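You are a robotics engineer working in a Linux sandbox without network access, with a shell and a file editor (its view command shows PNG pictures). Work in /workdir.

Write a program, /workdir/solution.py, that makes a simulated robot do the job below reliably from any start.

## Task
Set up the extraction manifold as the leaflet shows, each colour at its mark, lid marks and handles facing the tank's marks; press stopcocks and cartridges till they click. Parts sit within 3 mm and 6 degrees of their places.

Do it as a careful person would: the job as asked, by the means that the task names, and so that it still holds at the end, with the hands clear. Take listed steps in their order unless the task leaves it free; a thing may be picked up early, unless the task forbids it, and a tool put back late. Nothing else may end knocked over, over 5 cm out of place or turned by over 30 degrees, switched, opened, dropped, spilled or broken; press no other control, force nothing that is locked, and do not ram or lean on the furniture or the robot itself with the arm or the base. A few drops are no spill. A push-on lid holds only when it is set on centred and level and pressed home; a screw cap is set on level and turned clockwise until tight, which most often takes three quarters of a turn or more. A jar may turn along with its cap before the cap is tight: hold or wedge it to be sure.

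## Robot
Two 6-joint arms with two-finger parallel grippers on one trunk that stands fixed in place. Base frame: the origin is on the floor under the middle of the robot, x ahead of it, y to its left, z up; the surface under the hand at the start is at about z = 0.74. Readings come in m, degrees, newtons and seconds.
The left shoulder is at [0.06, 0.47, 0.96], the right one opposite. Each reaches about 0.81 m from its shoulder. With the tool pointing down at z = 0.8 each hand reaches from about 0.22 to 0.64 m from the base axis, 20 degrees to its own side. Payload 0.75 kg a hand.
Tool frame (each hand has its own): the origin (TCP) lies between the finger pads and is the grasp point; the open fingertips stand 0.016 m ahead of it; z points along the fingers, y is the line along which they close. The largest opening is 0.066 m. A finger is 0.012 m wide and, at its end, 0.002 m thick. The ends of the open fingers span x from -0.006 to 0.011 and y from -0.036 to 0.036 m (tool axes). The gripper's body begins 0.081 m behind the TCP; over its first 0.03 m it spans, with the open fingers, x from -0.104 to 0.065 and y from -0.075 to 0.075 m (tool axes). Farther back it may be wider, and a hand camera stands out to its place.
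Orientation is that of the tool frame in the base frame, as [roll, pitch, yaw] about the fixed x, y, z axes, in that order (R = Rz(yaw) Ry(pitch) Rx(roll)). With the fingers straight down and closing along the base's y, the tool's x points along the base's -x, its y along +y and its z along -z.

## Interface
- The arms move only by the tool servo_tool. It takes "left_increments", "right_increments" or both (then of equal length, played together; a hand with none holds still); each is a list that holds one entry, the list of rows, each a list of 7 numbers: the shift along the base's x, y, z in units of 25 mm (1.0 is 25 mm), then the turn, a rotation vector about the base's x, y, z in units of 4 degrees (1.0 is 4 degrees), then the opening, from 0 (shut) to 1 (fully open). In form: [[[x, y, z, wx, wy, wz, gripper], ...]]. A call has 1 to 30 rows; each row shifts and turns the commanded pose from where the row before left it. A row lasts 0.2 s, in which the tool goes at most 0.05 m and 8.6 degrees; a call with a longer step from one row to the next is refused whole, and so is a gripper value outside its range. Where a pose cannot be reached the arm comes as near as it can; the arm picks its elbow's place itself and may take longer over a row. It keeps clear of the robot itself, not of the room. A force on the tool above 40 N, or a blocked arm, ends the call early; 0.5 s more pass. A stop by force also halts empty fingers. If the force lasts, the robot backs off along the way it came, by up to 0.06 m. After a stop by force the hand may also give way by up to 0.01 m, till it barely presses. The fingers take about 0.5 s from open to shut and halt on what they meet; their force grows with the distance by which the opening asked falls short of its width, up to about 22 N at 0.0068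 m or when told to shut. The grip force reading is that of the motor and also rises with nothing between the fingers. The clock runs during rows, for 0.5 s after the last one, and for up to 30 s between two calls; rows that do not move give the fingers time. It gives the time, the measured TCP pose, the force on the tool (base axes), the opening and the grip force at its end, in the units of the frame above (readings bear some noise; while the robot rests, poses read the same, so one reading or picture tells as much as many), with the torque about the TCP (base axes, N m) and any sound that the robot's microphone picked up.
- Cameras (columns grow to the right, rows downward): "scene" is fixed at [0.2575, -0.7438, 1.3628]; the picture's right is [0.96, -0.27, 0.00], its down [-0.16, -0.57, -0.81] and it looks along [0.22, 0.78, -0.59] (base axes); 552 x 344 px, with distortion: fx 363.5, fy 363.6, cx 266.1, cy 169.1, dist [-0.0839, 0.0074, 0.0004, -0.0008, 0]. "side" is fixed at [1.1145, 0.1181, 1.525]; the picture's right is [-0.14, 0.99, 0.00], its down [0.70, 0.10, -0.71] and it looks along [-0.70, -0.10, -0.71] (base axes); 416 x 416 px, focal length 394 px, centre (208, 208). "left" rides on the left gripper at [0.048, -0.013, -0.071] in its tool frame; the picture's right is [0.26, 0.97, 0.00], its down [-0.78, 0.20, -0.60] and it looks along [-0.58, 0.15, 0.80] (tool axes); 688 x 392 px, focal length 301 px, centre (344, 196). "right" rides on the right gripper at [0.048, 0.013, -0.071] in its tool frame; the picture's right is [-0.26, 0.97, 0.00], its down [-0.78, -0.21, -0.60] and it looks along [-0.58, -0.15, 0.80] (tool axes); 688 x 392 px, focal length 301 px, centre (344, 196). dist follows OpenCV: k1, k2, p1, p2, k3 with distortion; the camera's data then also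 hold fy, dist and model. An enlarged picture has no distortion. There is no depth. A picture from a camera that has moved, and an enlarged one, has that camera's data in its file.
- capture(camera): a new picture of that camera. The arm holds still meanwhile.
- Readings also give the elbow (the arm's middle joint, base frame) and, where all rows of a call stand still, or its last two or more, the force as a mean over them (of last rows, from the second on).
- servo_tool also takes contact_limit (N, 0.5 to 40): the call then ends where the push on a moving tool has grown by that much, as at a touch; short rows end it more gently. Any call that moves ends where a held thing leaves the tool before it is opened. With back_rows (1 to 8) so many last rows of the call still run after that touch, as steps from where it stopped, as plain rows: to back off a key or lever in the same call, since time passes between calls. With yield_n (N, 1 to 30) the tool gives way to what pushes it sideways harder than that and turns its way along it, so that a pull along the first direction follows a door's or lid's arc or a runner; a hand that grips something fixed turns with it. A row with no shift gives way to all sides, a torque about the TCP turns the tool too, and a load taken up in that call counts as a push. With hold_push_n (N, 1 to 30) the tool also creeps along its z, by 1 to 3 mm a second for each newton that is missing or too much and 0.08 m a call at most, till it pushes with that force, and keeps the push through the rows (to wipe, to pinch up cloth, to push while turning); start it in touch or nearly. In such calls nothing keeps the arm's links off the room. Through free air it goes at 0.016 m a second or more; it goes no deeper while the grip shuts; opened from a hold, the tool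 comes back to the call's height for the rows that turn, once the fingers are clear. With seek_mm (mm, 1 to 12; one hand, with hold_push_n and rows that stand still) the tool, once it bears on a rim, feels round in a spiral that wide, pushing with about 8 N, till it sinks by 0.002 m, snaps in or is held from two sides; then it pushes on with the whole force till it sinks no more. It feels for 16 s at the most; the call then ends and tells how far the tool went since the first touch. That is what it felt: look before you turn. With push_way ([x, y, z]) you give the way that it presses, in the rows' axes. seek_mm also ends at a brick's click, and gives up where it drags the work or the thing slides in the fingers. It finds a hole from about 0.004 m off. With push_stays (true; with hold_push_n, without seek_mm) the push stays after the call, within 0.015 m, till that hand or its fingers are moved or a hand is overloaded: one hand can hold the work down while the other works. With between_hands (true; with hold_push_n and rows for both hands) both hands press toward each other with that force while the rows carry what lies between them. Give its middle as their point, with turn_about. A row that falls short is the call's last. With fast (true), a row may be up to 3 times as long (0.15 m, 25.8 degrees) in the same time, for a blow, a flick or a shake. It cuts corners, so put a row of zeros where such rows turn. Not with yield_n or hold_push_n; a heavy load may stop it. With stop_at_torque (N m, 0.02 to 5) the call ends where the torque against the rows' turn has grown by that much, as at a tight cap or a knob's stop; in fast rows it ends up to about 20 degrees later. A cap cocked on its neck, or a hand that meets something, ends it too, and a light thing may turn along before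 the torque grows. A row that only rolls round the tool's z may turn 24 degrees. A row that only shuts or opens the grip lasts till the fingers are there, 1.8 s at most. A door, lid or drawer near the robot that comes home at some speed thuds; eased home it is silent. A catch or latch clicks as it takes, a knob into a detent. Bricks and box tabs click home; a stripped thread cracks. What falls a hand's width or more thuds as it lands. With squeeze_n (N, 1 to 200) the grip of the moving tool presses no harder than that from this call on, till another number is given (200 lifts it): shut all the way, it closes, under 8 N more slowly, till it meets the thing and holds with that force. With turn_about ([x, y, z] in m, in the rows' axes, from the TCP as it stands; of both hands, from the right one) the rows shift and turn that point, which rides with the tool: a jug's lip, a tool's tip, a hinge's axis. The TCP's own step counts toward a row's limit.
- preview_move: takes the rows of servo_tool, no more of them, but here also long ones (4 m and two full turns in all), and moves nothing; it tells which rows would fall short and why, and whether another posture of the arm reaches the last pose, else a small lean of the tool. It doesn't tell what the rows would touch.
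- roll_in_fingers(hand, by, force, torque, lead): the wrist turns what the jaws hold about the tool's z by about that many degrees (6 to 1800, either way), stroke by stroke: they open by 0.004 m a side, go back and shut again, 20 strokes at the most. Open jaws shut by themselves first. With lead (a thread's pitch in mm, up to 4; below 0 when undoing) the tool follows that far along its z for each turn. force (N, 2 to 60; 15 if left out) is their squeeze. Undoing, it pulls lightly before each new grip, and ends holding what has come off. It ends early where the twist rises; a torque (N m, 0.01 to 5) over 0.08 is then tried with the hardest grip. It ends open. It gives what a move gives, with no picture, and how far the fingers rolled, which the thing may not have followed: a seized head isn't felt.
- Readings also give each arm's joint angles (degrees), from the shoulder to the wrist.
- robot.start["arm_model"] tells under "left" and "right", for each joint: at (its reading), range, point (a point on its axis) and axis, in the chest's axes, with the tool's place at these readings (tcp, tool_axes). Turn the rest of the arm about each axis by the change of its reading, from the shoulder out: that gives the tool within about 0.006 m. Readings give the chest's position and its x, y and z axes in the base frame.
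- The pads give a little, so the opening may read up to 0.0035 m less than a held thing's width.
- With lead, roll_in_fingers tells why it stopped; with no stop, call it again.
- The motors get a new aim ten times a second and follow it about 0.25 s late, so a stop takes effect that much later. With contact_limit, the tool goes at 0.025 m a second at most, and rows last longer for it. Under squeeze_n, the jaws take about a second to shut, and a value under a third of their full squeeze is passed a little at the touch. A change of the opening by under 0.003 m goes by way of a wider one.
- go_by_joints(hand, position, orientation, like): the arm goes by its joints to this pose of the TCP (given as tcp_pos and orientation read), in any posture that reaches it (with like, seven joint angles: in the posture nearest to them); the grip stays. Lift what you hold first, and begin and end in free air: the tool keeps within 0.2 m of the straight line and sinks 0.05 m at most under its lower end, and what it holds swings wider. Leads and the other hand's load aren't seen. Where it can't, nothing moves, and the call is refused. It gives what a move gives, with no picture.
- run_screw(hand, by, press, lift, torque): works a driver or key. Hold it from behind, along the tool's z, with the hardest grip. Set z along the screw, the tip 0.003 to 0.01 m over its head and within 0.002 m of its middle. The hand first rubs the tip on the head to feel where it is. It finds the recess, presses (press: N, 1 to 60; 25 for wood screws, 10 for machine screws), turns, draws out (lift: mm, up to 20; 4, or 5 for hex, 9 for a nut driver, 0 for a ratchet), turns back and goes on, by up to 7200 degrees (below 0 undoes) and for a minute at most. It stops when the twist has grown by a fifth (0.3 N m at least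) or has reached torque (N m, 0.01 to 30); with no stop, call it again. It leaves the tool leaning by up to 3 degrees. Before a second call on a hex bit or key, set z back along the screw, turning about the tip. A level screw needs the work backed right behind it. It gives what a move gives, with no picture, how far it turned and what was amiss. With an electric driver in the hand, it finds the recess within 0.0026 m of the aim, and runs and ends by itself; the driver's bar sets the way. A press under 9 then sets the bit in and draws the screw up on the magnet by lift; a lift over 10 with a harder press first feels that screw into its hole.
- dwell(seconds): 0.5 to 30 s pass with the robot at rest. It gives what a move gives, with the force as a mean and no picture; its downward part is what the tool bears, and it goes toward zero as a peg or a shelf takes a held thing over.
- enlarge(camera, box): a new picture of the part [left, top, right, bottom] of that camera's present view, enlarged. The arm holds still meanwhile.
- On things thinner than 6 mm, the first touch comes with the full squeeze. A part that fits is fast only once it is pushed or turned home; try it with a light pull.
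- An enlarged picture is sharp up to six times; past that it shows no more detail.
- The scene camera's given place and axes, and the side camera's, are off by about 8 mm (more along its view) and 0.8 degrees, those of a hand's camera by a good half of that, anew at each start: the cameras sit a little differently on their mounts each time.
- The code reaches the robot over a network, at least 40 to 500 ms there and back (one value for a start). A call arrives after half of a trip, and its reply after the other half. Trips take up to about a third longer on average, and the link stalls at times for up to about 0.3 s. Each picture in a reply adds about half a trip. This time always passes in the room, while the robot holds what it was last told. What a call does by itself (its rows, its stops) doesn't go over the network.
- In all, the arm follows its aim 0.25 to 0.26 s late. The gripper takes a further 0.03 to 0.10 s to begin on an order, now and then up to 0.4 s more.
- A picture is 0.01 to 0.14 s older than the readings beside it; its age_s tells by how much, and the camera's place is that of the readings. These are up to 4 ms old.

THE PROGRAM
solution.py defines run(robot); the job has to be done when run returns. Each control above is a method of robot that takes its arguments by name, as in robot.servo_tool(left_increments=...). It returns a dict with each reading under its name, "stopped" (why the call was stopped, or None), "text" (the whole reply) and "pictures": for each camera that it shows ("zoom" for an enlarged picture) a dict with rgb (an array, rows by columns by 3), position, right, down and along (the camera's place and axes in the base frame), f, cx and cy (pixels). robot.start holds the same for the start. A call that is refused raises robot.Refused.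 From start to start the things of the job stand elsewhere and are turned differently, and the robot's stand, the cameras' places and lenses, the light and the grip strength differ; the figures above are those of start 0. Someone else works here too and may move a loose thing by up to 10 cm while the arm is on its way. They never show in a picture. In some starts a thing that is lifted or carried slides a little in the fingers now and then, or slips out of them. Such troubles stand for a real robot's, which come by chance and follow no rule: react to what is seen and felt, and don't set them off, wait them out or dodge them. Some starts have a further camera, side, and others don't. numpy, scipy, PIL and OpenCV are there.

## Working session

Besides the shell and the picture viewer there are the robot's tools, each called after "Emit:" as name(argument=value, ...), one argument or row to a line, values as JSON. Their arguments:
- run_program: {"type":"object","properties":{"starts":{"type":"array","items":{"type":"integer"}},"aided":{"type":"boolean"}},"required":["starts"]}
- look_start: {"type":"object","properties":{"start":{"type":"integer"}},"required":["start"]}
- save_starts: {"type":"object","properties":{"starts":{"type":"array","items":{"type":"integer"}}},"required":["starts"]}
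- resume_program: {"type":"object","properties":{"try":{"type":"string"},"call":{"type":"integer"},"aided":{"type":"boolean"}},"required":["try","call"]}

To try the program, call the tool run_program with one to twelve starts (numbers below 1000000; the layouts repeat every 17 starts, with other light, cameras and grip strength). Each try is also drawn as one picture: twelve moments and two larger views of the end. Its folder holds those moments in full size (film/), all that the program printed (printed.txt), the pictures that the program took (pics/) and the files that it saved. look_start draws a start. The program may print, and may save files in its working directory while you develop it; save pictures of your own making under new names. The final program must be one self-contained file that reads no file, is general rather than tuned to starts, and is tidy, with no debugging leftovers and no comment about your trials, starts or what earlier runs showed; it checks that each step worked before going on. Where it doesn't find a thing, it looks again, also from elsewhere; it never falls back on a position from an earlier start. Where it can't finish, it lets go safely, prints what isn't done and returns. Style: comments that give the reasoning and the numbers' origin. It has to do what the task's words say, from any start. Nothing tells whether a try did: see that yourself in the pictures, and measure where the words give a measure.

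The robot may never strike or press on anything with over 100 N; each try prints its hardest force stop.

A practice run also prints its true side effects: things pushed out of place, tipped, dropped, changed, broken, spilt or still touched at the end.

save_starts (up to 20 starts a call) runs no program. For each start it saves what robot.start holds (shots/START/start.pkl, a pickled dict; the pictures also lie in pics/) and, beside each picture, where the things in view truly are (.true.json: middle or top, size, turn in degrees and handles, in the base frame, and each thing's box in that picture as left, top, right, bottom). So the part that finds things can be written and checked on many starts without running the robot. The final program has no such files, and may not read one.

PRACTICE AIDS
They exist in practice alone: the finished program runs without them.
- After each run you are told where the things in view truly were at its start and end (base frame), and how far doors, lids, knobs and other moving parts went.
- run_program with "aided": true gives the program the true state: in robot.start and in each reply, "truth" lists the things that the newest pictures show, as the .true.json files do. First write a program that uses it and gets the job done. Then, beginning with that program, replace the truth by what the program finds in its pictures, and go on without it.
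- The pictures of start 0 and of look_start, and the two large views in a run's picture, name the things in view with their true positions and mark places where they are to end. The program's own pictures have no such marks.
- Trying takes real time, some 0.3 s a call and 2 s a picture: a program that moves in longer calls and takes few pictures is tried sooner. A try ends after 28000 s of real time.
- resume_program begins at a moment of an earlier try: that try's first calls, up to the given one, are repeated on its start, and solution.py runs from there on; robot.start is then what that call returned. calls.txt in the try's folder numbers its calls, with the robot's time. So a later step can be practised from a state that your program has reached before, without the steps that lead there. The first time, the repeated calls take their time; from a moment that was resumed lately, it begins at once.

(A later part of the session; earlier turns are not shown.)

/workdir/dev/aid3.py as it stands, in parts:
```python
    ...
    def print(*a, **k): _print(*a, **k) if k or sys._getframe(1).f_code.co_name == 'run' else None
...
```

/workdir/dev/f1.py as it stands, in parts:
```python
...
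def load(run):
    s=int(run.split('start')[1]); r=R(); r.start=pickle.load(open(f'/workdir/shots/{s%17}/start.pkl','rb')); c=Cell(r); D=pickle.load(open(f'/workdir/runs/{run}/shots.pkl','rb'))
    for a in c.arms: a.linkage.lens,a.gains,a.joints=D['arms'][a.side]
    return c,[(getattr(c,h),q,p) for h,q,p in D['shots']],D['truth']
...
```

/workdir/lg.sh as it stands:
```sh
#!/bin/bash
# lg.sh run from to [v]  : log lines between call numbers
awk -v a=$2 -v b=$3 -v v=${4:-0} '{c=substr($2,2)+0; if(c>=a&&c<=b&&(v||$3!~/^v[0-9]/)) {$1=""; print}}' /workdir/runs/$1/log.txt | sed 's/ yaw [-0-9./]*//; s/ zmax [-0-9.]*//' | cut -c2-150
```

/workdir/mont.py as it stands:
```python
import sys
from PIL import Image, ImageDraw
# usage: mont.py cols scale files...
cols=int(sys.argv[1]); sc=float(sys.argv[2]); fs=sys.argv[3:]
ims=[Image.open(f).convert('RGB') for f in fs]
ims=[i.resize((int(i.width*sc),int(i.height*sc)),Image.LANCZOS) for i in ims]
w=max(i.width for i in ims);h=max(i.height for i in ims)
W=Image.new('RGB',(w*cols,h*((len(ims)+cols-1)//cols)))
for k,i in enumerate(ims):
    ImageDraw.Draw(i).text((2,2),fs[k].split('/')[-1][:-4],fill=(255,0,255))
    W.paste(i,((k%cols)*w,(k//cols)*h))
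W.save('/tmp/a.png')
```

View /tmp/a.png

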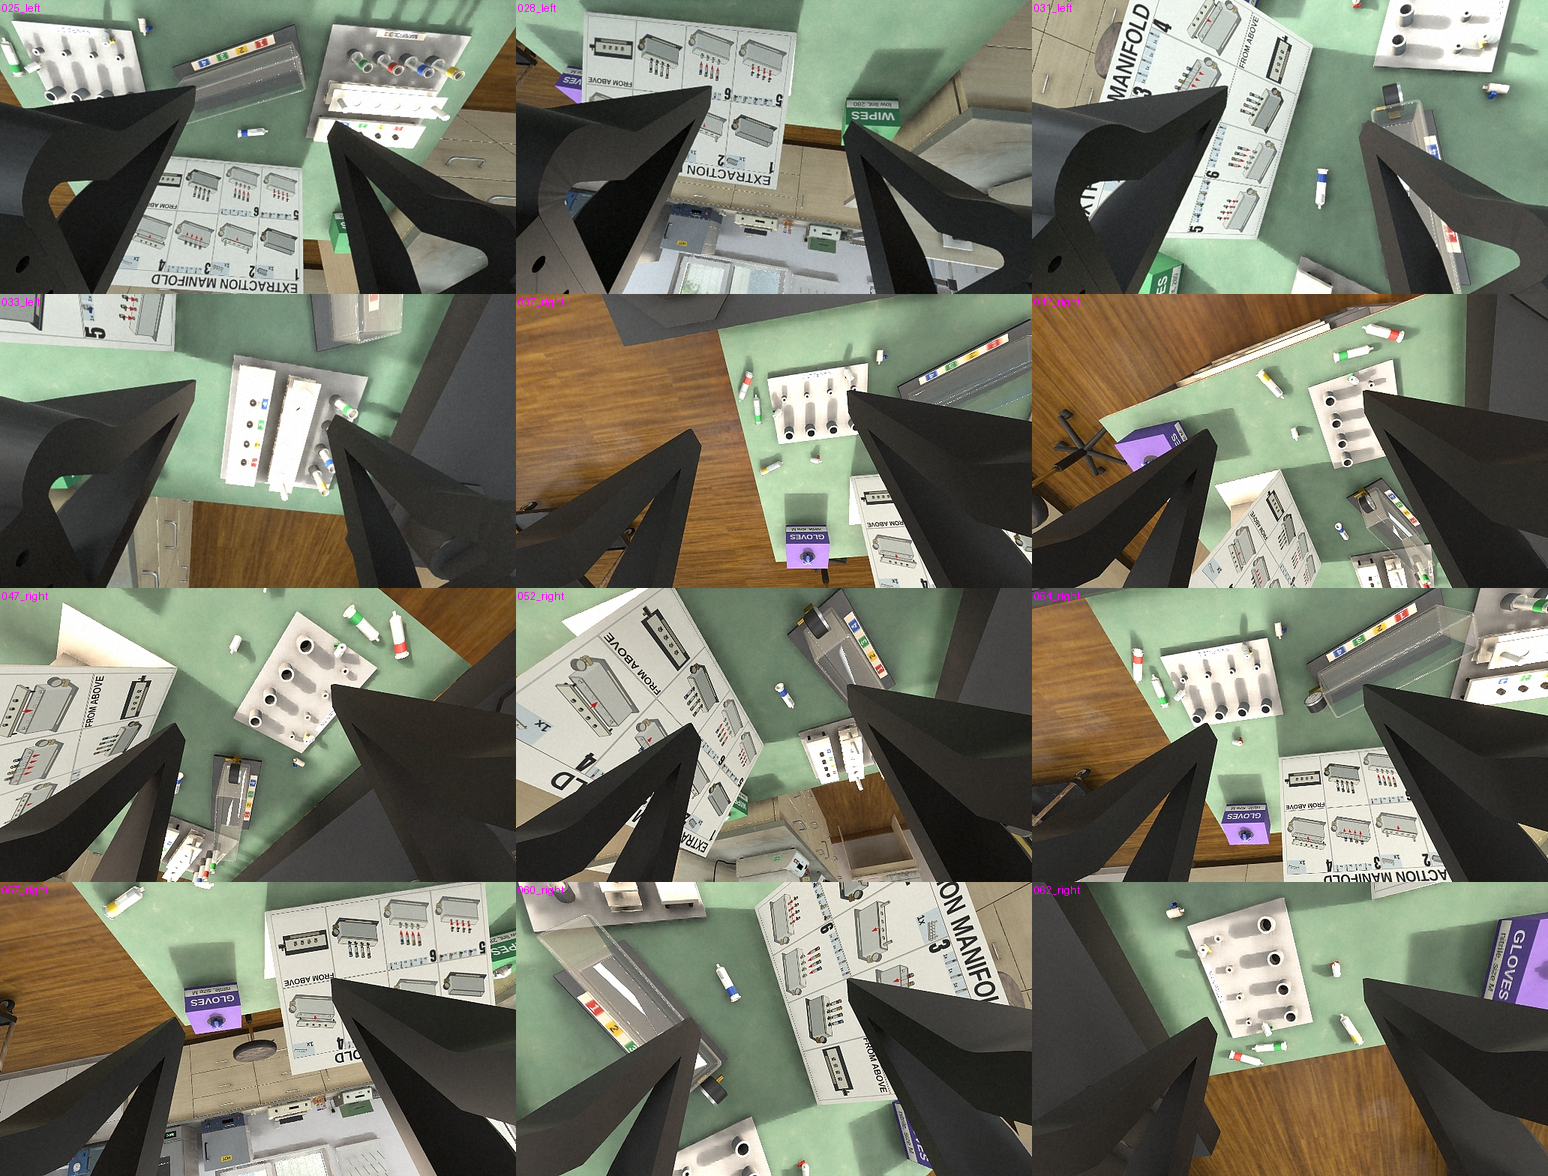

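```bash
cd /workdir; grep " rests " runs/024_start27/log.txt | awk '{print $3}' | uniq -c | sort -rn | head -8 | tr '\n' ';'; echo; grep " rests yellow stopcock" runs/024_start27/log.txt | awk '{gsub(/\[/,""); if ($10>-12 && $10<12 && $11>-12 && $11<12) print}' | cut -c1-130 | head -20; grep -c " rests " runs/024_start27/log.txt; cat src/d_vision.py
```

```text
     19 v40;     19 v39;     13 v42;     13 v41;     13 v28;     13 v27;     12 v34;     12 v31;
273s c77 v7 rests yellow stopcock m0.32 n60 err 3.1 -0. 2.1] tilt 174.0/41 yaw 42.1/112.0
689s c124 v29 rests yellow stopcock m0.53 n80 err 2.4 -1.9 1.5] tilt 42.6/41 yaw 111.5/112.0
689s c126 v30 rests yellow stopcock m0.57 n81 err 2.1 -1.7 0.9] tilt 42.6/41 yaw 112.1/112.0
2274s c593 v141 rests yellow stopcock m0.60 n81 err 2. -1.7 1. ] tilt 42.7/41 yaw 111.8/112.0
2959s c667 v157 rests yellow stopcock m0.55 n71 err 0.3 -3.5 -3.2] tilt 43.0/41 yaw 110.5/112.0
2959s c668 v158 rests yellow stopcock m0.57 n71 err 0.2 -3.5 -3.1] tilt 43.4/41 yaw 109.9/112.0
3608s c882 v202 rests yellow stopcock m0.34 n52 err -7.1 9.8 1.6] tilt 177.3/41 yaw -139.7/112.0
3927s c922 v208 rests yellow stopcock m0.58 n77 err 1. -3. 0.1] tilt 40.5/41 yaw 108.6/112.0
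4010s c953 v212 rests yellow stopcock m0.49 n80 err 2.2 -1.8 1. ] tilt 42.3/41 yaw 111.6/112.0
4010s c955 v213 rests yellow stopcock m0.47 n80 err 2.7 -2.3 2. ] tilt 42.3/41 yaw 111.8/112.0
4568s c1026 v223 rests yellow stopcock m0.43 n65 err -0. -5. -5.7] tilt 42.9/41 yaw 109.3/112.0
4568s c1027 v224 rests yellow stopcock m0.49 n73 err 0.2 -3.8 -3.7] tilt 43.1/41 yaw 110.0/112.0
5309s c1112 v234 rests yellow stopcock m0.55 n77 err 0.4 -4.5 -1.1] tilt 40.5/41 yaw 108.2/112.0
5477s c1141 v241 rests yellow stopcock m0.60 n81 err 1.7 -1.4 0.5] tilt 42.8/41 yaw 112.2/112.0
5477s c1143 v242 rests yellow stopcock m0.58 n80 err 1.8 -1.4 0.4] tilt 42.8/41 yaw 111.9/112.0
6171s c1215 v255 rests yellow stopcock m0.52 n69 err -0.3 -4.6 -4.2] tilt 43.3/41 yaw 109.5/112.0
6171s c1217 v256 rests yellow stopcock m0.53 n72 err -0.2 -4.2 -3.8] tilt 43.1/41 yaw 110.1/112.0
489
# ------------------------------------------------------------------------------------------
# Seeing: a shape's outline is laid on the edges of one or more pictures.
# ------------------------------------------------------------------------------------------

# For each paint, the mix of red, green and blue that is higher inside it than beside it. The
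# colours' mixes sum to zero, so that shade and gloss make no edges in them. In the shade the
# green mat is as dark as the tank's base, so that mix also goes by the tint.
EDGE_MIX = np.array([[1, -.75, -.25], [.6, .4, -1], [-.6, 1, -.4], [-.5, -.5, 1], [-.3, -.4, -.3], [.6, -1.6, 0],
                     [-.4, -.3, -.3], [.6, 0, .4], [1.2, -2.2, 1.2], [0, 0, 0], [0, 0, 0]], np.float32)
# The step in that mix, as a share of the local brightness, that counts as a full edge.
FULL_EDGE = np.array([.25, .25, .14, .22, .22, .22, .16, .16, .16, .12, 1], np.float32)
# Brightness and two tints: where glass or a white part may be the lighter or the darker, a step in any is an edge.
ANY_MIX = np.array([[.33, .33, .33], [-.75, 1.5, -.75], [-1.2, 0, 1.2]], np.float32).T
# Hue (degrees), hue tolerance and least saturation of the four colours. The mat is green too,
# with a saturation of 0.2 to 0.3; brass and wood have hues under 40.
COLOUR_RANGE = {RED: (0, 18, .28), YELLOW: (49, 13, .33), GREEN: (133, 24, .38), BLUE: (222, 17, .33)}


class View:
    """A picture with its camera: pose has x to the right, y down and z along the view."""

    def __init__(self, picture, pose, gains=1.0, screens=()):
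        self.pose = pose
        self.focal = float(picture["f"])
        self.centre = np.array([picture["cx"], picture["cy"]], float) - 0.5
        self.rgb, self.gains = picture["rgb"], np.float32(gains)
        self.size = np.array(self.rgb.shape[1::-1])
        self.screens = list(screens)  # (shape, pose) of what may hide the things looked for
        self._blurred, self._colours = {}, {}

    @property
    def image(self):
        return self.rgb.astype(np.float32) * self.gains

    def project(self, points):
        local = (points - self.pose[:3, 3]) @ self.pose[:3, :3]
        depth = np.maximum(local[..., 2], 1e-3)
        return self.centre + self.focal * local[..., :2] / depth[..., None], depth

    def rays(self, pixels):
        flat = (np.asarray(pixels, float) - self.centre) / self.focal
        return flat @ self.pose[:3, :2].T + self.pose[:3, 2]

    def at_height(self, pixels, height):
        rays = self.rays(pixels)
        return self.pose[:3, 3] + rays * ((height - self.pose[2, 3]) / np.minimum(rays[..., 2:], -1e-3))

    def within(self, pixels, margin=3):
        return ((pixels > margin) & (pixels < self.size - 1 - margin)).all(-1)

    def cast(self, points):
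        """Where the ray to each point first meets one of the screens (1: at the point), and the paint there."""
        nearest, paints = np.full(len(points), np.inf), np.full(len(points), PLAIN)
        if not self.screens:
            return nearest, paints
        eye = self.pose[:3, 3]
        middles = np.array([carry(pose, shape.middle) for shape, pose in self.screens]) - eye
        radii = np.array([shape.radius for shape, _ in self.screens])
        crossing = np.sum(middles ** 2, 1) - (unit(points - eye) @ middles.T) ** 2 < radii ** 2
        for k in np.flatnonzero(crossing.any(0)):
            shape, pose = self.screens[k]
            rays, back = np.flatnonzero(crossing[:, k]), inverse(pose)
            hits, found = shape.cast(carry(back, eye), carry(back, points[rays]))
            nearer = hits < nearest[rays]
            nearest[rays[nearer]], paints[rays[nearer]] = hits[nearer], found[nearer]
        return nearest, paints

    def blurred(self, sigma):
        if sigma not in self._blurred:
            self._blurred[sigma] = cv2.GaussianBlur(self.image, (0, 0), sigma)
        return self._blurred[sigma]

    def colours(self, veiled=False):
        """How surely each pixel is red, yellow, green or blue, from 0 to 1. Behind glass they are half as strong."""
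        if veiled not in self._colours:
            hue, saturation, value = cv2.split(cv2.cvtColor(self.blurred(0.8), cv2.COLOR_RGB2HSV))
            saturation = saturation * value / (value + 6) * (2 if veiled else 1)
            self._colours[veiled] = np.dstack([
                np.clip((width + 8 * veiled - np.abs((hue - middle + 180) % 360 - 180)) / 6 + 0.5, 0, 1)
                * np.clip((saturation - least) / 0.1 + 0.5, 0, 1) * (value > 30)
                for middle, width, least in COLOUR_RANGE.values()]).astype(np.float32)
        return self._colours[veiled]

    def patches(self, mask, least=4):
        """Middle and area of the connected patches of a mask."""
        _, _, stats, middles = cv2.connectedComponentsWithStats(mask.astype(np.uint8))
        keep = 1 + np.flatnonzero(stats[1:, cv2.CC_STAT_AREA] >= least)
        return middles[keep], stats[keep, cv2.CC_STAT_AREA]


def pick_pixels(image, pixels):
    pixels = pixels.astype(np.float32)
    return cv2.remap(image, pixels[..., 0], pixels[..., 1], cv2.INTER_LINEAR, borderMode=cv2.BORDER_REPLICATE)


class Outline:
    """The edge points that a view should show of a shape, each with its normal and inner paint."""

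    def __init__(self, view, shape, pose):
        back = inverse(pose)
        eye = carry(back, view.pose[:3, 3])
        local, ways = shape.lines(eye)
        index = np.flatnonzero(view.within(view.project(carry(pose, local))[0]))
        index = index[shape.cast(eye, local[index], shrink=0.25 * MM)[0] > 1]
        if shape.glazed:  # through two panes, edges are too dull to count on
            index = index[shape.glazed.cast(eye, local[index])[0] > 1]
        hits, backdrop = view.cast(carry(pose, local[index]))
        index, backdrop = index[hits > 0.995], backdrop[hits > 0.995]
        points = carry(pose, local[index])
        pixels, depth = view.project(points)
        along = view.project(points + ways[index] @ pose[:3, :3].T * 1e-4)[0] - pixels
        end_on = np.linalg.norm(along, axis=1) < 0.2 * 1e-4 * view.focal / depth
        normals = unit(along)[:, ::-1] * [1, -1]
        aside = normals @ (back[:3, :3] @ view.pose[:3, :2]).T
        aside *= np.maximum(0.5 * MM, 1.3 * depth / view.focal)[:, None]
        _, paints = shape.cast(eye, np.r_[local[index] - aside, local[index] + aside])
        before, after = paints.reshape(2, -1)
        inner = np.minimum(before, after)
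        blends_in = (inner == backdrop) & (np.maximum(before, after) == PLAIN)
        # Off the bench a small part is shaded by the fingers, and behind it may be the lid, the leaflet or the room.
        raised = shape.radius < 50 * MM and pose[2, 3] > BENCH + 30 * MM
        either_way = (inner == GLASS) | (inner == WHITE) & ~np.isin(backdrop, (DARK, CHARCOAL)) & raised
        keep = (before != after) & ~end_on & (either_way | ~blends_in)
        self.either_way = either_way[keep]
        self.points, self.pixels, self.depth = points[keep], pixels[keep], depth[keep]
        self.normals = (normals * np.where(before < after, 1, -1)[:, None])[keep]  # from inside to outside
        self.paints = inner[keep]
        self.view = view
        self.veiled = any(screen.encloses(carry(inverse(at) @ pose, shape.middle)) for screen, at in view.screens)

    def contrast(self, pixels, gap, sigma):
        """The step in each point's mix across the pixels (points by tries), and that as a share of a full edge."""
        across = self.normals[:, None] * gap
        image = self.view.blurred(sigma)
        inner, outer = pick_pixels(image, pixels - across), pick_pixels(image, pixels + across)
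        step = ((inner - outer) @ EDGE_MIX[self.paints][:, :, None])[..., 0]
        step[self.either_way] = np.linalg.norm((inner - outer)[self.either_way] @ ANY_MIX, axis=-1)
        share = step / ((inner + outer) @ np.full(3, 1 / 6, np.float32) + 12) / FULL_EDGE[self.paints][:, None]
        tinted = np.flatnonzero(self.paints <= BLUE)
        if len(tinted):
            inward = (self.normals * (1 + 1 * MM * self.view.focal / self.depth)[:, None])[tinted, None]
            # Gloss washes the colour out at a round part's very edge, so it is also sought 1 mm inside.
            sure = np.maximum(*[pick_pixels(self.view.colours(self.veiled), (pixels - across)[tinted] - inside)
                                for inside in (self.normals[tinted, None], inward)])
            share[tinted] *= np.minimum(2 * sure[np.arange(len(tinted)), :, self.paints[tinted]], 1)
        white = self.paints == WHITE
        if white.any():
            red, green, blue = cv2.split(pick_pixels(image, (pixels - across - self.normals[:, None])[white]))
            low, high = np.minimum(np.minimum(red, green), blue), np.maximum(np.maximum(red, green), blue)
            share[white] = np.minimum(share[white], 1.5) * np.clip((low / (high + 6) - 0.72) / 0.08, 0, 1)
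        return step, share * self.view.within(pixels, 1)

    def best_shift(self, reach, stride):
        """The shift in the picture, up to reach pixels, at which the most points lie on edges, and their count."""
        line = np.arange(-int(reach / stride), int(reach / stride) + 1) * stride
        shifts = np.stack(np.meshgrid(line, line), -1).reshape(-1, 2)
        shifts = shifts[np.linalg.norm(shifts, axis=1) <= reach + 1e-6].astype(np.float32)
        pixels = self.pixels.astype(np.float32)[:, None] + shifts
        _, share = self.contrast(pixels, max(1.0, 0.9 * stride), 0.8 if stride < 3.3 else 1.5)
        votes = np.clip(share, -0.3, 1).sum(0)
        return shifts[votes.argmax()], votes.max()

    def nearest_edges(self, reach):
        """For each point, how far out along its normal the picture's edge lies (pixels), and how strong it is."""
        stride = max(1.0, reach / 8)
        offsets = np.arange(-round(reach / stride) - 1, round(reach / stride) + 2) * stride
        pixels = self.pixels[:, None] + self.normals[:, None] * offsets[:, None]
        step, share = self.contrast(pixels, 1.2 * stride, 0.8 if stride < 2 else 1.5)
        peak = (step[:, 1:-1] >= step[:, :-2]) & (step[:, 1:-1] >= step[:, 2:])
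        merit = peak * np.sqrt(np.clip(share[:, 1:-1], 0, 2)) / (1 + 0.6 * (offsets[1:-1] / reach) ** 2)
        rows, best = np.arange(len(step)), merit.argmax(1) + 1
        a, b, c = step[rows, best - 1], step[rows, best], step[rows, best + 1]
        between = np.clip(0.5 * (c - a) / np.maximum(2 * b - a - c, 1e-3), -0.5, 0.5)
        strength = np.clip((share[rows, best] - 0.2) / 0.5, 0, 1) * peak[rows, best - 1]
        return offsets[best] + between * stride, strength

    def rates(self, origin):
        """Pixels that each point moves along its normal for a step of the shape about the origin."""
        slant = np.sum(self.normals * (self.pixels - self.view.centre), 1) / self.view.focal
        rate = np.c_[self.normals, -slant] @ self.view.pose[:3, :3].T * (self.view.focal / self.depth)[:, None]
        return np.c_[rate, cross(self.points - origin, rate)]


class Fit:
    """A pose found in pictures. Of count outline points the share support lies on edges."""

    def __init__(self, pose, outline=None, hits=np.zeros(0), information=np.zeros((6, 6)), pull=np.zeros(6)):
        """information and pull: the normal equations of the edges alone, for a step from that pose."""
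        self.pose, self.outline, self.information, self.pull = pose, outline, information, pull
        paints = outline.paints if outline else hits
        # Glass shows only before some grounds, so it never counts against a fit.
        counted = hits[(paints != GLASS) | (np.sum(hits[paints == GLASS] - 0.55) > 0)]
        self.count, self.support = len(counted), counted.sum() / max(len(counted), 1)
        # How many more points lie on edges than the four in ten that clutter may give: of all, and of the coloured.
        self.evidence, self.colour_evidence = np.sum(counted - 0.4), np.sum(hits[paints <= BLUE] - 0.4)

    @property
    def merit(self):
        """Support, marked down where so few points show that they might lie on edges by chance."""
        return self.support * self.count / (self.count + 8)

    @property
    def sound(self):
        """Good enough to bear out a thing that was expected there."""
        return self.support > 0.53 and self.merit > 0.39

    def verdict(self, least):
        """The step from the pose that the edges alone ask for, and its inverse covariance.

        Edge points are not independent, and the models' sizes are a percent off. So no fit is better than
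        least across the view, and none tells distance or foreshortening well.
        """
        points, eye = self.outline.points, self.outline.view.pose[:3, 3]
        middle, size = points.mean(0), np.linalg.norm(points.std(0))
        along = np.outer(*[unit(middle - eye)] * 2)
        floor = block_diag(least ** 2 * np.eye(3) + np.outer(*[0.012 * (middle - eye)] * 2),
                           (0.2 * MM / size) ** 2 * along + (0.7 * DEG + 0.5 * MM / size) ** 2 * (np.eye(3) - along))
        rates = step_rates(middle, self.pose[:3, 3])
        spread = np.linalg.inv(self.information + belief(50, 50, 20, 20))
        return spread @ self.pull, np.linalg.inv(6 * spread + rates @ floor @ rates.T)


def belief(across, height, lean, spin):
    """Inverse covariance of a pose known to so many mm across and in height, and degrees of lean and spin."""
    return np.diag(np.array([across * MM, across * MM, height * MM, lean * DEG, lean * DEG, spin * DEG]) ** -2.0)


def refine(view, shape, pose, prior, reach=3 * MM, expected=None):
    """Fit the shape's pose to the view's edges, from a guess that is off by up to reach across the view."""
    expected = pose if expected is None else expected
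    for share in (1, 0.7, 0.45, 0.25, 0.12, 0.05, 0):
        outline = Outline(view, shape, pose)
        if len(outline.points) < 6:
            return Fit(pose)
        per_metre = view.focal / np.median(outline.depth)
        # Rounded corners and facets put real edges some 0.1 mm off the plain solids' edges.
        noise = np.hypot(0.4, 0.1 * MM * per_metre)
        window = max(4 * noise, 2.0, share * reach * per_metre)
        offsets, strength = outline.nearest_edges(window)
        rates, scale, step = outline.rates(pose[:3, 3]), window / 4, np.zeros(6)
        pull = prior @ step_between(pose, expected)
        for slack in (2.5, 1.5, 1.2):  # edges far from the others' verdict lose their say
            weight = strength / scale ** 2 / (1 + ((offsets - rates @ step) / (slack * scale)) ** 2) ** 2
            information = rates.T @ (rates * weight[:, None])
            step = np.linalg.solve(information + prior, rates.T @ (weight * offsets) + pull)
        pose = nudged(pose, step)
    return Fit(pose, outline, strength * (np.abs(offsets) < 2.6 * noise), information, prior @ step - pull)


def slide(view, shape, pose, reach, stride, level=True):
    """Move the pose, level or else across the view, to where its outline matches best; also gives the match."""
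    outline = Outline(view, shape, pose)
    if len(outline.points) < 6:
        return pose, 0.0
    middle = outline.points.mean(0)
    pixel, depth = view.project(middle)
    per_metre = view.focal / depth
    offset, votes = outline.best_shift(reach * per_metre, max(1.2, stride * per_metre))
    if level and view.rays(pixel + offset)[2] < -0.3:
        moved = view.at_height(pixel + offset, middle[2])
    else:
        moved = view.pose[:3, 3] + view.rays(pixel + offset) * depth
    return shift(*(moved - middle)) @ pose, votes / (len(outline.points) + 8)
```

```bash
cd /workdir/runs/024_start27; rm -f /tmp/a.png; grep -E " v(29|30|39|40|41|42|43|44|45|46|47|48|49|50) " log.txt | awk '{print $2,$3,$4,$5,$6,$7,$8}' | awk '!s[$2]++' | tr '\n' ';'; python3 ../../mont.py 3 0.7 v029.jpg v030.jpg v141.jpg v039.jpg v041.jpg v027.jpg v043.jpg v044.jpg v045.jpg v046.jpg v047.jpg v048.jpg
```

```text
c124 v29 rests yellow stopcock m0.53 n80;c126 v30 rests yellow stopcock m0.57 n81;c143 v39 rests yellow tube m0.38 n63;c144 v40 rests yellow tube m0.42 n56;c145 v41 rests yellow tube m0.35 n55;c146 v42 rests yellow tube m0.38 n64;c150 v43 l rack m0.77 n76 [2.5;c161 v44 l rack m0.44 n26 [1.4;c164 v45 l rack m0.55 n21 [0.6;c175 v46 l rack m0.41 n19 [5.;c178 v47 l rack m0.45 n17 [1.1;c188 v48 l rack m0.10 n62 [-1.9;c194 v49 l rack m0.60 n84 [1.4;c204 v50 l rack m0.25 n20 [1.7;
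```

View /tmp/a.png

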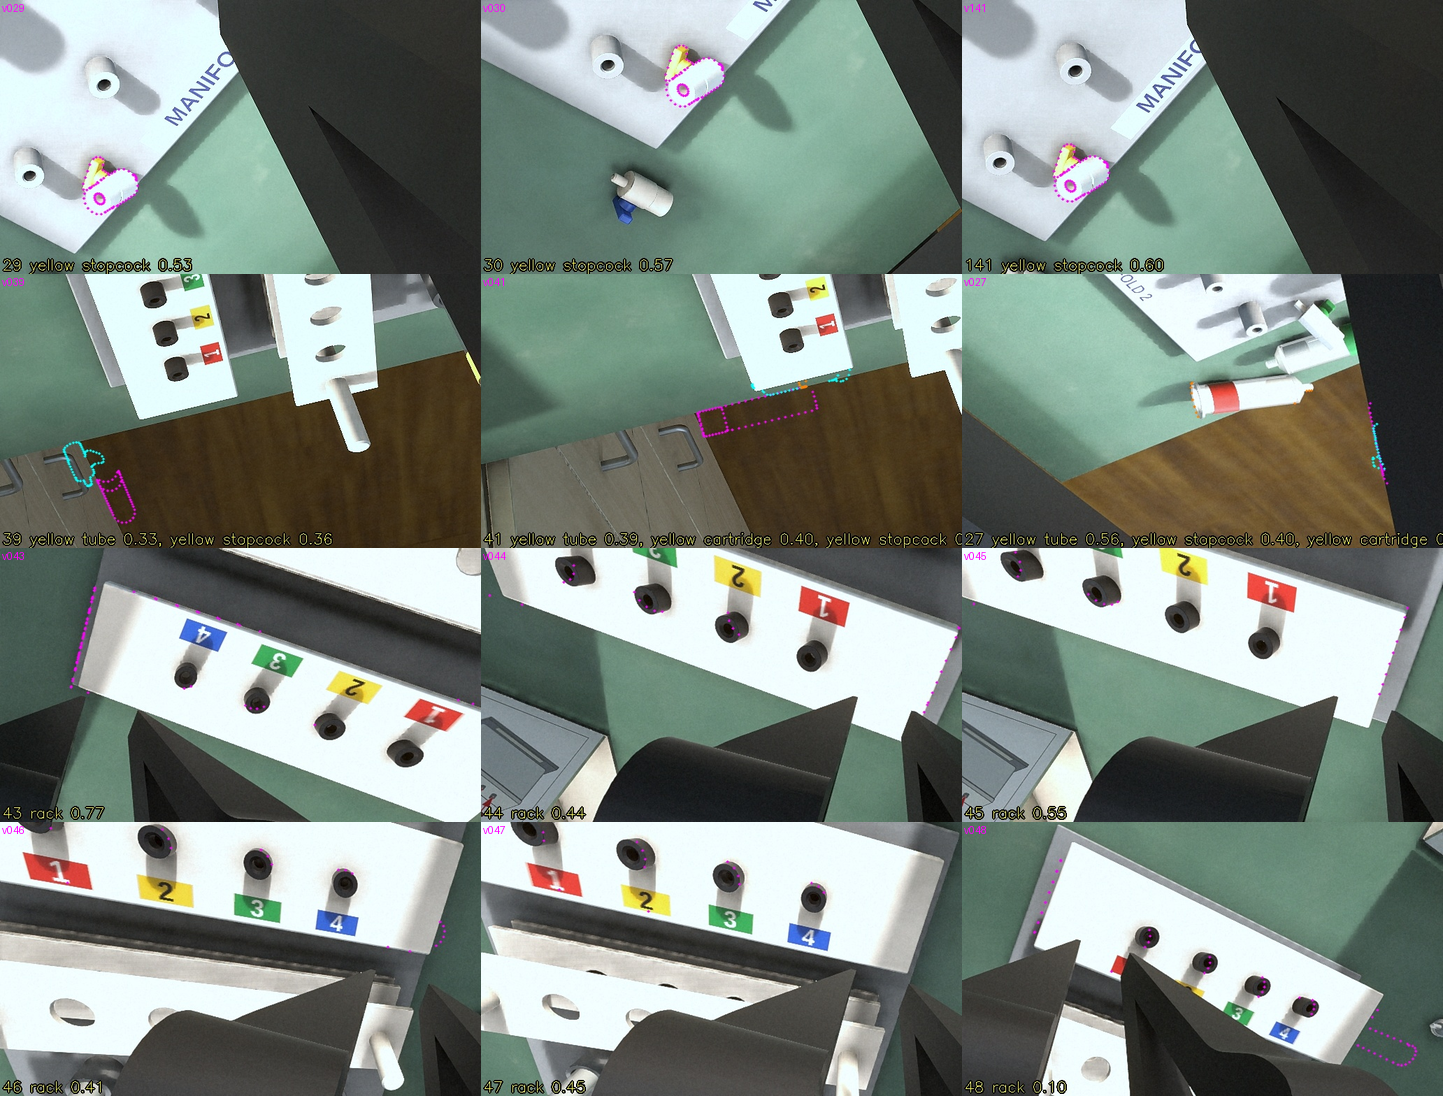

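```bash
cd /workdir/runs/024_start32; grep -E "SURVEY|calibrated" log.txt | cut -c1-110 | head -12; grep -E "blue tube" log.txt | grep -E " v[0-9]+ |FOUND" | head -16 | cut -c1-140; ../../lg.sh 024_start32 88 180 | grep -vE "settle|grip" | cut -c1-140 | head -40
```

```text
98s c52 calibrated 21.6 [array([0.7, 0.1, -0.7, -1.2, 2.5, -3.4]), array([0.1, 0.3, -0.1, 0.9, -0.1, -4.2])]
152s c88 SURVEY tank err [-3.2 3.5 0.6] tilt 0.0/0 yaw 88.2/88.0
152s c88 SURVEY lid err [-4.5 3.3 0.7] tilt 0.5/0 yaw -89.5/-90.0
152s c88 SURVEY rack err [-4.6 2.8 0.8] tilt 0.2/0 yaw 87.8/87.0
152s c88 SURVEY tube board err [-4.6 2.4 -0. ] tilt 0.0/0 yaw -89.6/-90.0
152s c88 SURVEY cartridge board err [-0.2 2.7 -0.2] tilt 0.0/0 yaw -84.2/-85.0
152s c88 SURVEY leaflet 
152s c88 SURVEY red tube err [-4.6 2.2 0.3] tilt 1.5/0 yaw 0.0/-90.0
152s c88 SURVEY yellow tube err [-5.5 2.5 0.3] tilt 1.6/0 yaw 0.0/-90.0
152s c88 SURVEY green tube err [-4. 2. 0.3] tilt 1.4/0 yaw 0.0/-90.0
152s c88 SURVEY blue tube err [-5. 2.4 0.3] tilt 1.6/0 yaw 0.0/-90.0
152s c88 SURVEY red stopcock err [0.9 3.8 0.5] tilt 40.3/41 yaw 60.4/58.0
98s c54 v1 rests blue tube m0.85 n45 err [-5.8 3.1 2.6] tilt 1.6/0 yaw 0.0/-90.0
98s c54 FOUND blue tube err [-5. 2.4 0.3] tilt 1.6/0 yaw 0.0/-90.0
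98s c64 v4 rests blue tube m0.80 n47 err [62.8 -771.9 -36.8] tilt 81.6/0 yaw 135.3/-90.0
633s c309 v73 l blue tube m0.82 n42 [0.3 -4.7 1.3 -1.1 -1.2 0. ] err [-5.6 -1.6 1.6] tilt 0.3/0 yaw 0.0/-90.0
655s c319 v74 l blue tube m0.82 n37 [2.4 6.4 0.2 0.1 -0.1 0. ] err [-2.2 3.7 1.8] tilt 0.2/0 yaw 0.0/-87.0
679s c329 v75 l blue tube m0.83 n39 [-0.7 -5.2 -0.3 -0.2 0.2 -0. ] err [-4.7 -1.4 1.5] tilt 0.5/0 yaw 0.0/-92.0
706s c341 v76 l blue tube m0.82 n37 [2.2 2.7 -0.1 -4. -0.9 0. ] err [-2.2 2.2 1.3] tilt 4.4/4 yaw 0.1/-88.0
732s c353 v77 l blue tube m0.82 n37 [-3.7 -1.5 1.1 4.3 0.7 -0. ] err [-5.5 -0.3 2.5] tilt 0.2/0 yaw 0.0/-90.0
753s c364 v78 l blue tube m0.84 n43 [1.6 3. 0. 0.1 -0. -0. ] err [-2.9 3.6 2.5] tilt 0.1/0 yaw 0.0/-103.0
776s c377 v79 l blue tube m0.83 n42 [2.9 -0.3 -1.5 -0. -0.2 0. ] err [-1.2 2.4 1.1] tilt 0.2/0 yaw 0.0/-94.0
797s c389 v80 l blue tube m0.72 n33 [-2.9 -5.6 0.3 -0.6 0.6 -0. ] err [-4.7 -2.8 1.4] tilt 0.8/0 yaw 0.0/-91.0
818s c400 v81 l blue tube m0.79 n41 [2.3 6. -0.5 0.6 -0.5 0. ] err [-1.8 3.8 0.9] tilt 0.1/0 yaw 0.0/-79.0
840s c411 v82 l blue tube m0.66 n36 [-2. -4.6 -5.5 2.8 -3.4 0. ] err [-4.2 -0.7 -4.6] tilt 4.4/5 yaw -0.0/-90.0
840s c411 v82 rests blue tube m0.73 n34 err [-3.8 -0.3 -7. ] tilt 4.0/5 yaw -0.2/-90.0
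844s c414 v83 l blue tube m0.83 n42 [-2.7 -0.5 5.6 1.1 0.9 0.2] err [-6.2 -2. 0.9] tilt 4.6/5 yaw 0.1/-90.0
852s c419 v84 l blue tube m0.66 n32 [0.9 0.1 2. -0.2 -0.6 -0.1] err [-6.1 -2.4 2.9] tilt 4.8/5 yaw 0.0/-95.0
c88 FOUND blue stopcock err [-1.6 -0.2 0.4] tilt 126.0/124
c88 SURVEY tank err [-3.2 3.5 0.6] tilt 0.0/0
c88 SURVEY lid err [-4.5 3.3 0.7] tilt 0.5/0
c88 SURVEY rack err [-4.6 2.8 0.8] tilt 0.2/0
c88 SURVEY tube board err [-4.6 2.4 -0. ] tilt 0.0/0
c88 SURVEY cartridge board err [-0.2 2.7 -0.2] tilt 0.0/0
c88 SURVEY leaflet
c88 SURVEY red tube err [-4.6 2.2 0.3] tilt 1.5/0
c88 SURVEY yellow tube err [-5.5 2.5 0.3] tilt 1.6/0
c88 SURVEY green tube err [-4. 2. 0.3] tilt 1.4/0
c88 SURVEY blue tube err [-5. 2.4 0.3] tilt 1.6/0
c88 SURVEY red stopcock err [0.9 3.8 0.5] tilt 40.3/41
c88 SURVEY yellow stopcock err [-0.3 2.2 -0.1] tilt 123.4/124
c88 SURVEY green stopcock err [-0.3 4.6 0.2] tilt 124.9/124
c88 SURVEY blue stopcock err [-1.6 -0.2 0.4] tilt 126.0/124
c88 SURVEY red cartridge err [-1.5 3.2 -0. ] tilt 88.3/88
c88 SURVEY yellow cartridge err [6. 2.5 -6.8] tilt 87.3/87
c88 SURVEY green cartridge err [-0.5 2.8 -0.1] tilt 88.2/88
c88 SURVEY blue cartridge err [0.9 2.5 -0. ] tilt 80.8/80
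c88 INSTALL rack
c88 PLAN rack 4.2L(94,z68 l10^) [343.8 -61.9 741.5] cpu 9
c97 PLAN rack 4.2L(94,z68 l11^) [345.8 -4.9 741.5] cpu 11
c103 PLAN rack 1.7R(-94,z68 l20)
c107 LOSE rack sight_lying
c107 TROUBLE the rack is not where it was thought to be
c118 FOUND rack err [-2.9 -2.3 -0.7] tilt 0.2/0
c118 PLAN rack 1.7R(-94,z68 l20)
c127 PLAN rack 0.2R(-94,z68 l20)
c129 vantage 120
c132 LOSE tank measure
c132 TROUBLE the tank is not where it was
c142 FOUND tank err [-3.9 5.5 2.8] tilt 0.0/0
c142 PLAN rack 0.3R(-94,z68 l20)
c144 vantage 120
c147 MEASURE True off [-5.1 0.8 120.3] ang [-0.7 0.5 -0.4] truly [2.7 4.5 120.4] tilt 1
c151 MEASURE True off [0.6 -0.2 96. ] ang [0. 0.2 0.2] truly [0.8 0.4 96.4] tilt 0
c160 MEASURE True off [0.5 1.2 89.4] ang [0.2 -0.5 -0.1] truly [1.8 0.5 89.4] tilt 0
c160 ENTERED 94.0 off [0.5 1.2 89.4] ang [0.2 -0.5 -0.1]
c163 MEASURE True off [2.4 2. 75.8] ang [0.4 -0.1 0.2] truly [2.9 -1.5 76.4] tilt 0
c167 MEASURE True off [0.7 0.7 74.7] ang [-0.2 -1.9 -0.1] truly [0.8 1.4 75.4] tilt 0
```

```bash
cd /workdir/runs/024_start32; ../../lg.sh 024_start32 180 305 | grep -E "PLAN|grip left 0.0|TROUBLE" | cut -c1-100; python3 - <<'E'
import pickle,glob,numpy as np
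np.set_printoptions(precision=1,suppress=True)
for d in sorted(glob.glob('/workdir/runs/024_start*')):
    f=sorted(glob.glob(d+'/state_*.pkl'))[0]; s=pickle.load(open(f,'rb'))
    o=[]
    for a in s['arms']:
        lens,mount=a[1],a[6]
        o.append((lens[:3,3]*1e3, a[0][6:]))
    print(d[-7:],o[0][0],o[1][0])
E
cat /workdir/src/e_kinematics.py | sed -n 40,130p; sed -n 1,75p /workdir/src/j_parts.py
```

```text
c180 PLAN red tube 2.2L(3,z48 l60^)(-1,z71 l22) [454.8 8.8 983.7]
c188 grip left 0.0 13.7 [0.1 0.3 0.4]
c190 PLAN red tube 2.1L(2,z48 l59^)(-1,z71 l22) [454.8 8.8 983.7]
c203 PLAN red tube -0.9R(-2,z73 l22)
c218 PLAN yellow tube 2.2L(-2,z48 l60^)(1,z72 l30) [366.3 3.2 980.5]
c227 grip left 0.0 13.7 [0.1 0.1 0.1]
c229 PLAN yellow tube 2.2L(-1,z48 l58^)(1,z72 l30) [366.3 3.2 980.5]
c241 PLAN yellow tube -0.6R(0,z72 l29)
c271 PLAN green tube 1.5R(1,z72 l45)
c286 PLAN green tube 0.0R(2,z73 l45)
c305 PLAN blue tube 2.1L(1,z72 l45)
start19 [ 39.4  -6.3 -85.7] [ 49.3  16.4 -93.1]
start20 [ 43.7 -10.6 -81.8] [ 49.8  17.4 -86. ]
start22 [ 45.2 -14.3 -90.2] [ 42.7  19.9 -88.9]
start23 [ 44.1 -14.4 -86.3] [ 48.8  16.5 -87.9]
start24 [ 42.2 -11.1 -83.6] [ 54.3  15.9 -91. ]
start27 [ 48.2 -16.8 -94.6] [ 47.6  15.2 -82. ]
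start28 [ 41.7 -13.7 -85.4] [ 47.4  13.7 -87.2]
start29 [ 44.3 -15.  -89.5] [ 43.8  11.5 -80.2]
start30 [ 48.3 -15.2 -97.5] [ 44.    7.7 -82.3]
start32 [ 39.9 -12.1 -90.5] [ 44.1  16.1 -86. ]
    """Joint angles for TCP poses (from the shoulder); NaN out of reach."""
    wrist = tool[..., :3, 3] - WRIST_TO_TCP * tool[..., :3, 2]
    far = np.linalg.norm(wrist, axis=-1)
    with np.errstate(invalid="ignore"):
        slope = np.arccos(wrist[..., 2] / far)
        upper = slope - np.arccos((UPPER_ARM ** 2 + far ** 2 - FOREARM ** 2) / (2 * UPPER_ARM * far))
        fore = slope + np.arccos((FOREARM ** 2 + far ** 2 - UPPER_ARM ** 2) / (2 * FOREARM * far))
    rest = inverse(turn(2, heading(wrist)) @ turn(1, fore)) @ tool
    return np.stack([heading(wrist), upper - CRANK, fore - upper + CRANK, heading(rest[..., 2]),
                     np.arccos(np.clip(rest[..., 2, 2], -1, 1)), np.arctan2(rest[..., 2, 1], -rest[..., 2, 0])], -1)


class Linkage:
    """Where an arm's fingertips and camera truly are for given readings of its joints.

    errors holds the offsets of the six joints, the step of the shoulder's mounting and that of
    the hand on the wrist. They are found at each start from pictures of the things on the bench.
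    """
    # Their spread: readings are 2 to 6 degrees off in all, mostly in the wrist; a hand camera 0.5.
    SPREAD = np.r_[np.array([1, 0.6, 0.6, 2.5, 2, 2.5]) * DEG, np.repeat([2 * MM, 0.4 * DEG, 1.5 * MM, 0.5 * DEG], 3)]

    def __init__(self, shoulder, lens):
        self.shoulder = shoulder
        self.lens = lens  # the camera in the hand's frame
        self.set_errors(np.zeros(18))

    def set_errors(self, errors):
        self.errors = errors
        self.base = nudged(self.shoulder, errors[6:12])
        self.tips = nudged(FINGERTIPS, errors[12:])

    def hand(self, joints):
        return self.base @ links(joints + self.errors[:6])[3] @ self.tips

    def camera(self, joints):
        return self.hand(joints) @ self.lens

    def posture(self, hand):
        return posture(inverse(self.base) @ hand @ inverse(self.tips)) - self.errors[:6]

    def rates(self, joints, origin):
        """How a pose at the origin, which rides with the hand, steps with each of the errors."""
        axes, points = joint_axes(joints + self.errors[:6])
        columns = [twists(axes @ self.base[:3, :3].T, carry(self.base, points), origin)]
        for frame in (self.base, self.hand(joints)):
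            columns += [np.r_[frame[:3, :3], np.zeros((3, 3))], twists(frame[:3, :3].T, frame[:3, 3], origin)]
        return np.hstack(columns)


class Sighting:
    """A fit of a thing at rest, kept as its pose in the camera that saw it."""

    def __init__(self, linkage, joints, camera, thing, fit):
        self.linkage, self.joints, self.thing = linkage, joints, thing
        self.seen = inverse(camera) @ fit.pose
        self.information = fit.verdict(0.4 * MM)[1]  # the joints have that much play

    def pose(self):
        return self.linkage.camera(self.joints) @ self.seen


def calibrate(linkages, sightings):
    """Find the arms' errors and the things' poses with which all sightings agree best."""
    things = list(dict.fromkeys(s.thing for s in sightings))
    size = 18 * len(linkages) + 6 * len(things)
    own = {linkage: np.arange(18) + 18 * k for k, linkage in enumerate(linkages)}
    own.update({thing: np.arange(6) + size - 6 * (k + 1) for k, thing in enumerate(things)})
    for slack in (1e4, 1e3, 200, 50, 20, 12, 12, 12):  # wrong fits and moved things lose their say by degrees
        information, pull = np.zeros((size, size)), np.zeros(size)
        for linkage in linkages:
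            information[own[linkage], own[linkage]] += linkage.SPREAD ** -2
            pull[own[linkage]] -= linkage.errors / linkage.SPREAD ** 2
        for thing in things:
            expected, prior = thing.resting()
            information[np.ix_(own[thing], own[thing])] += prior
            pull[own[thing]] += prior @ step_between(thing.pose, expected)
        for s in sightings:
            pose = s.pose()
            miss = step_between(pose, s.thing.pose)
            rates = np.c_[s.linkage.rates(s.joints, pose[:3, 3]), -np.eye(6)]
            weighted = rates.T @ s.information / (1 + miss @ s.information @ miss / slack)
            both = np.r_[own[s.linkage], own[s.thing]]
            information[np.ix_(both, both)] += weighted @ rates
            pull[both] += weighted @ miss
        step = np.linalg.solve(information, pull)
        for linkage in linkages:
            linkage.set_errors(linkage.errors + step[own[linkage]])
        for thing in things:
            thing.pose = nudged(thing.pose, step[own[thing]])


# ------------------------------------------------------------------------------------------
# The parts: where each belongs, how it may lie about, and how it may be held.
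# ------------------------------------------------------------------------------------------

class Part(Thing):
    """A thing to be set into its base. Heights are counted up from its seat there, in mm as given."""
    light = False   # goes easily from hand to hand
    round = False   # any turn about its axis will do
    stopcock = None  # of a part that is pressed till it clicks: itself, or the one that it goes into
    spare = 5 * MM  # how far the open fingers stand off it
    lift = 40 * MM  # raises it clear of where it was
    spins = (0,)    # the turns (degrees) in which it sits right
    rests = [np.eye(4)]  # the poses in which it may lie on the bench
    droops = (4, -4, 8, -8, 15, -15)  # how far (degrees) it may have tipped lengthwise since it was last seen
    doubtful_spins = ()  # by how much it may be turned otherwise than it was seen to be
    drops = (0,)    # heights from which it may be let slide down, where the fingers cannot follow

    def __init__(self, name, shape, grasps, base=None, seat=(0, 0), catches=(0,), hover=45, **more):
        """catches: the heights at which some edge of it must pass a rim; hover: where it is clear of all."""
        super().__init__(name, shape, **more)
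        self.base, self.catches, self.hover = base, np.array(catches) * MM, hover * MM
        spins = np.arange(AROUND) * 360 / AROUND if self.round else self.spins
        drop, spin = [v.ravel() for v in np.meshgrid(self.drops, spins, indexing="ij")]
        self.seat = shift(seat[0] * MM, 0, seat[1] * MM)
        self.seats = shift(z=drop * MM) @ self.seat @ turn(2, spin * DEG)
        self.seat_costs = (drop / 14) ** 2
        # How it may come to rest if it falls at its seat: in it, on a rim, or with one end on a rim.
        self.snags = [self.seat @ shift(z=height) for height in np.r_[0, self.catches]]
        self.snags += [self.seat @ shift(z=catch / 2) @ turn(1, end * np.arcsin(catch / 2 / shape.half[0]))
                       for catch in self.catches for end in (-1, 1) if not self.light]
        self.foot = shape.corners[shape.corners[:, 2] < 1 * MM]
        if base:  # the stretch of the base's plate that is to be in view when the part goes in
            self.surroundings = base.plate.corners.clip(*(self.seat[:3, 3] + [[-1], [1]] * np.r_[shape.half[0] + 0.02, 1, 1]))
        self.grasps, self.far_grasps = self.by_pads(grasps), grasps[:0]

    def by_pads(self, grasps):
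        """The grasps, with those ruled out in which more of the hand than its pads would touch the part."""
        room = np.zeros(len(grasps.costs))
        for width in np.unique(grasps.widths):
            some = grasps.widths == width
            points = carry(grasps.poses[some], Hand.at(width + 3 * MM).points[::2])
            room[some] = Cell.room(points, 0, [(self.shape, np.eye(4))], bench=False, most=1 * MM)
        return grasps.plus(np.where(room < 0.5 * MM, np.inf, 0))

    @property
    def spin(self):
        """How far it is turned from the tank's marks."""
        return heading((inverse(self.base.pose) @ self.pose)[:3, 0])

    @property
    def home(self):
        """Its pose when seated, turned as it is now."""
        return self.base.pose @ self.seat @ turn(2, self.spin)

    def opening(self, width):
        return min(width + 2 * self.spare, WIDE_OPEN)

    def seating(self, grasps):
        """What it costs to seat it with these grasps, apart from reach and room."""
        return strain(angle_between(grasps[..., :3, 2], -UP) / DEG, 0, 110)


class Tank(Part):
    """It is only ever slid aside."""
    lift = 0.0

    def __init__(self):
        # The open fingers clear it by only 3 mm a side, so they best come steeply, by the shortest way along it.
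        grasps = [round_grasps(x, TANK_RIM - 7, 60, [lean], abs(x) / 200 + (lean / 45) ** 2, around=(0, 180))
                  for x in (-105, -90, -45, 0, 45, 90) for lean in range(0, 80, 10)]
        shape = tank_shape()
        super().__init__("tank", shape, Grasps.joined(grasps), plate=shape.solids[0], flat=True)


class Rack(Part):
```

```bash
cd /workdir/runs/024_start32; rm -f /tmp/a.png; python3 ../../mont.py 3 0.7 v073.jpg v074.jpg v075.jpg v083.jpg v084.jpg v091.jpg v092.jpg $(ls pics/*zoom.png | head -2)
```

```text
(no output)
```

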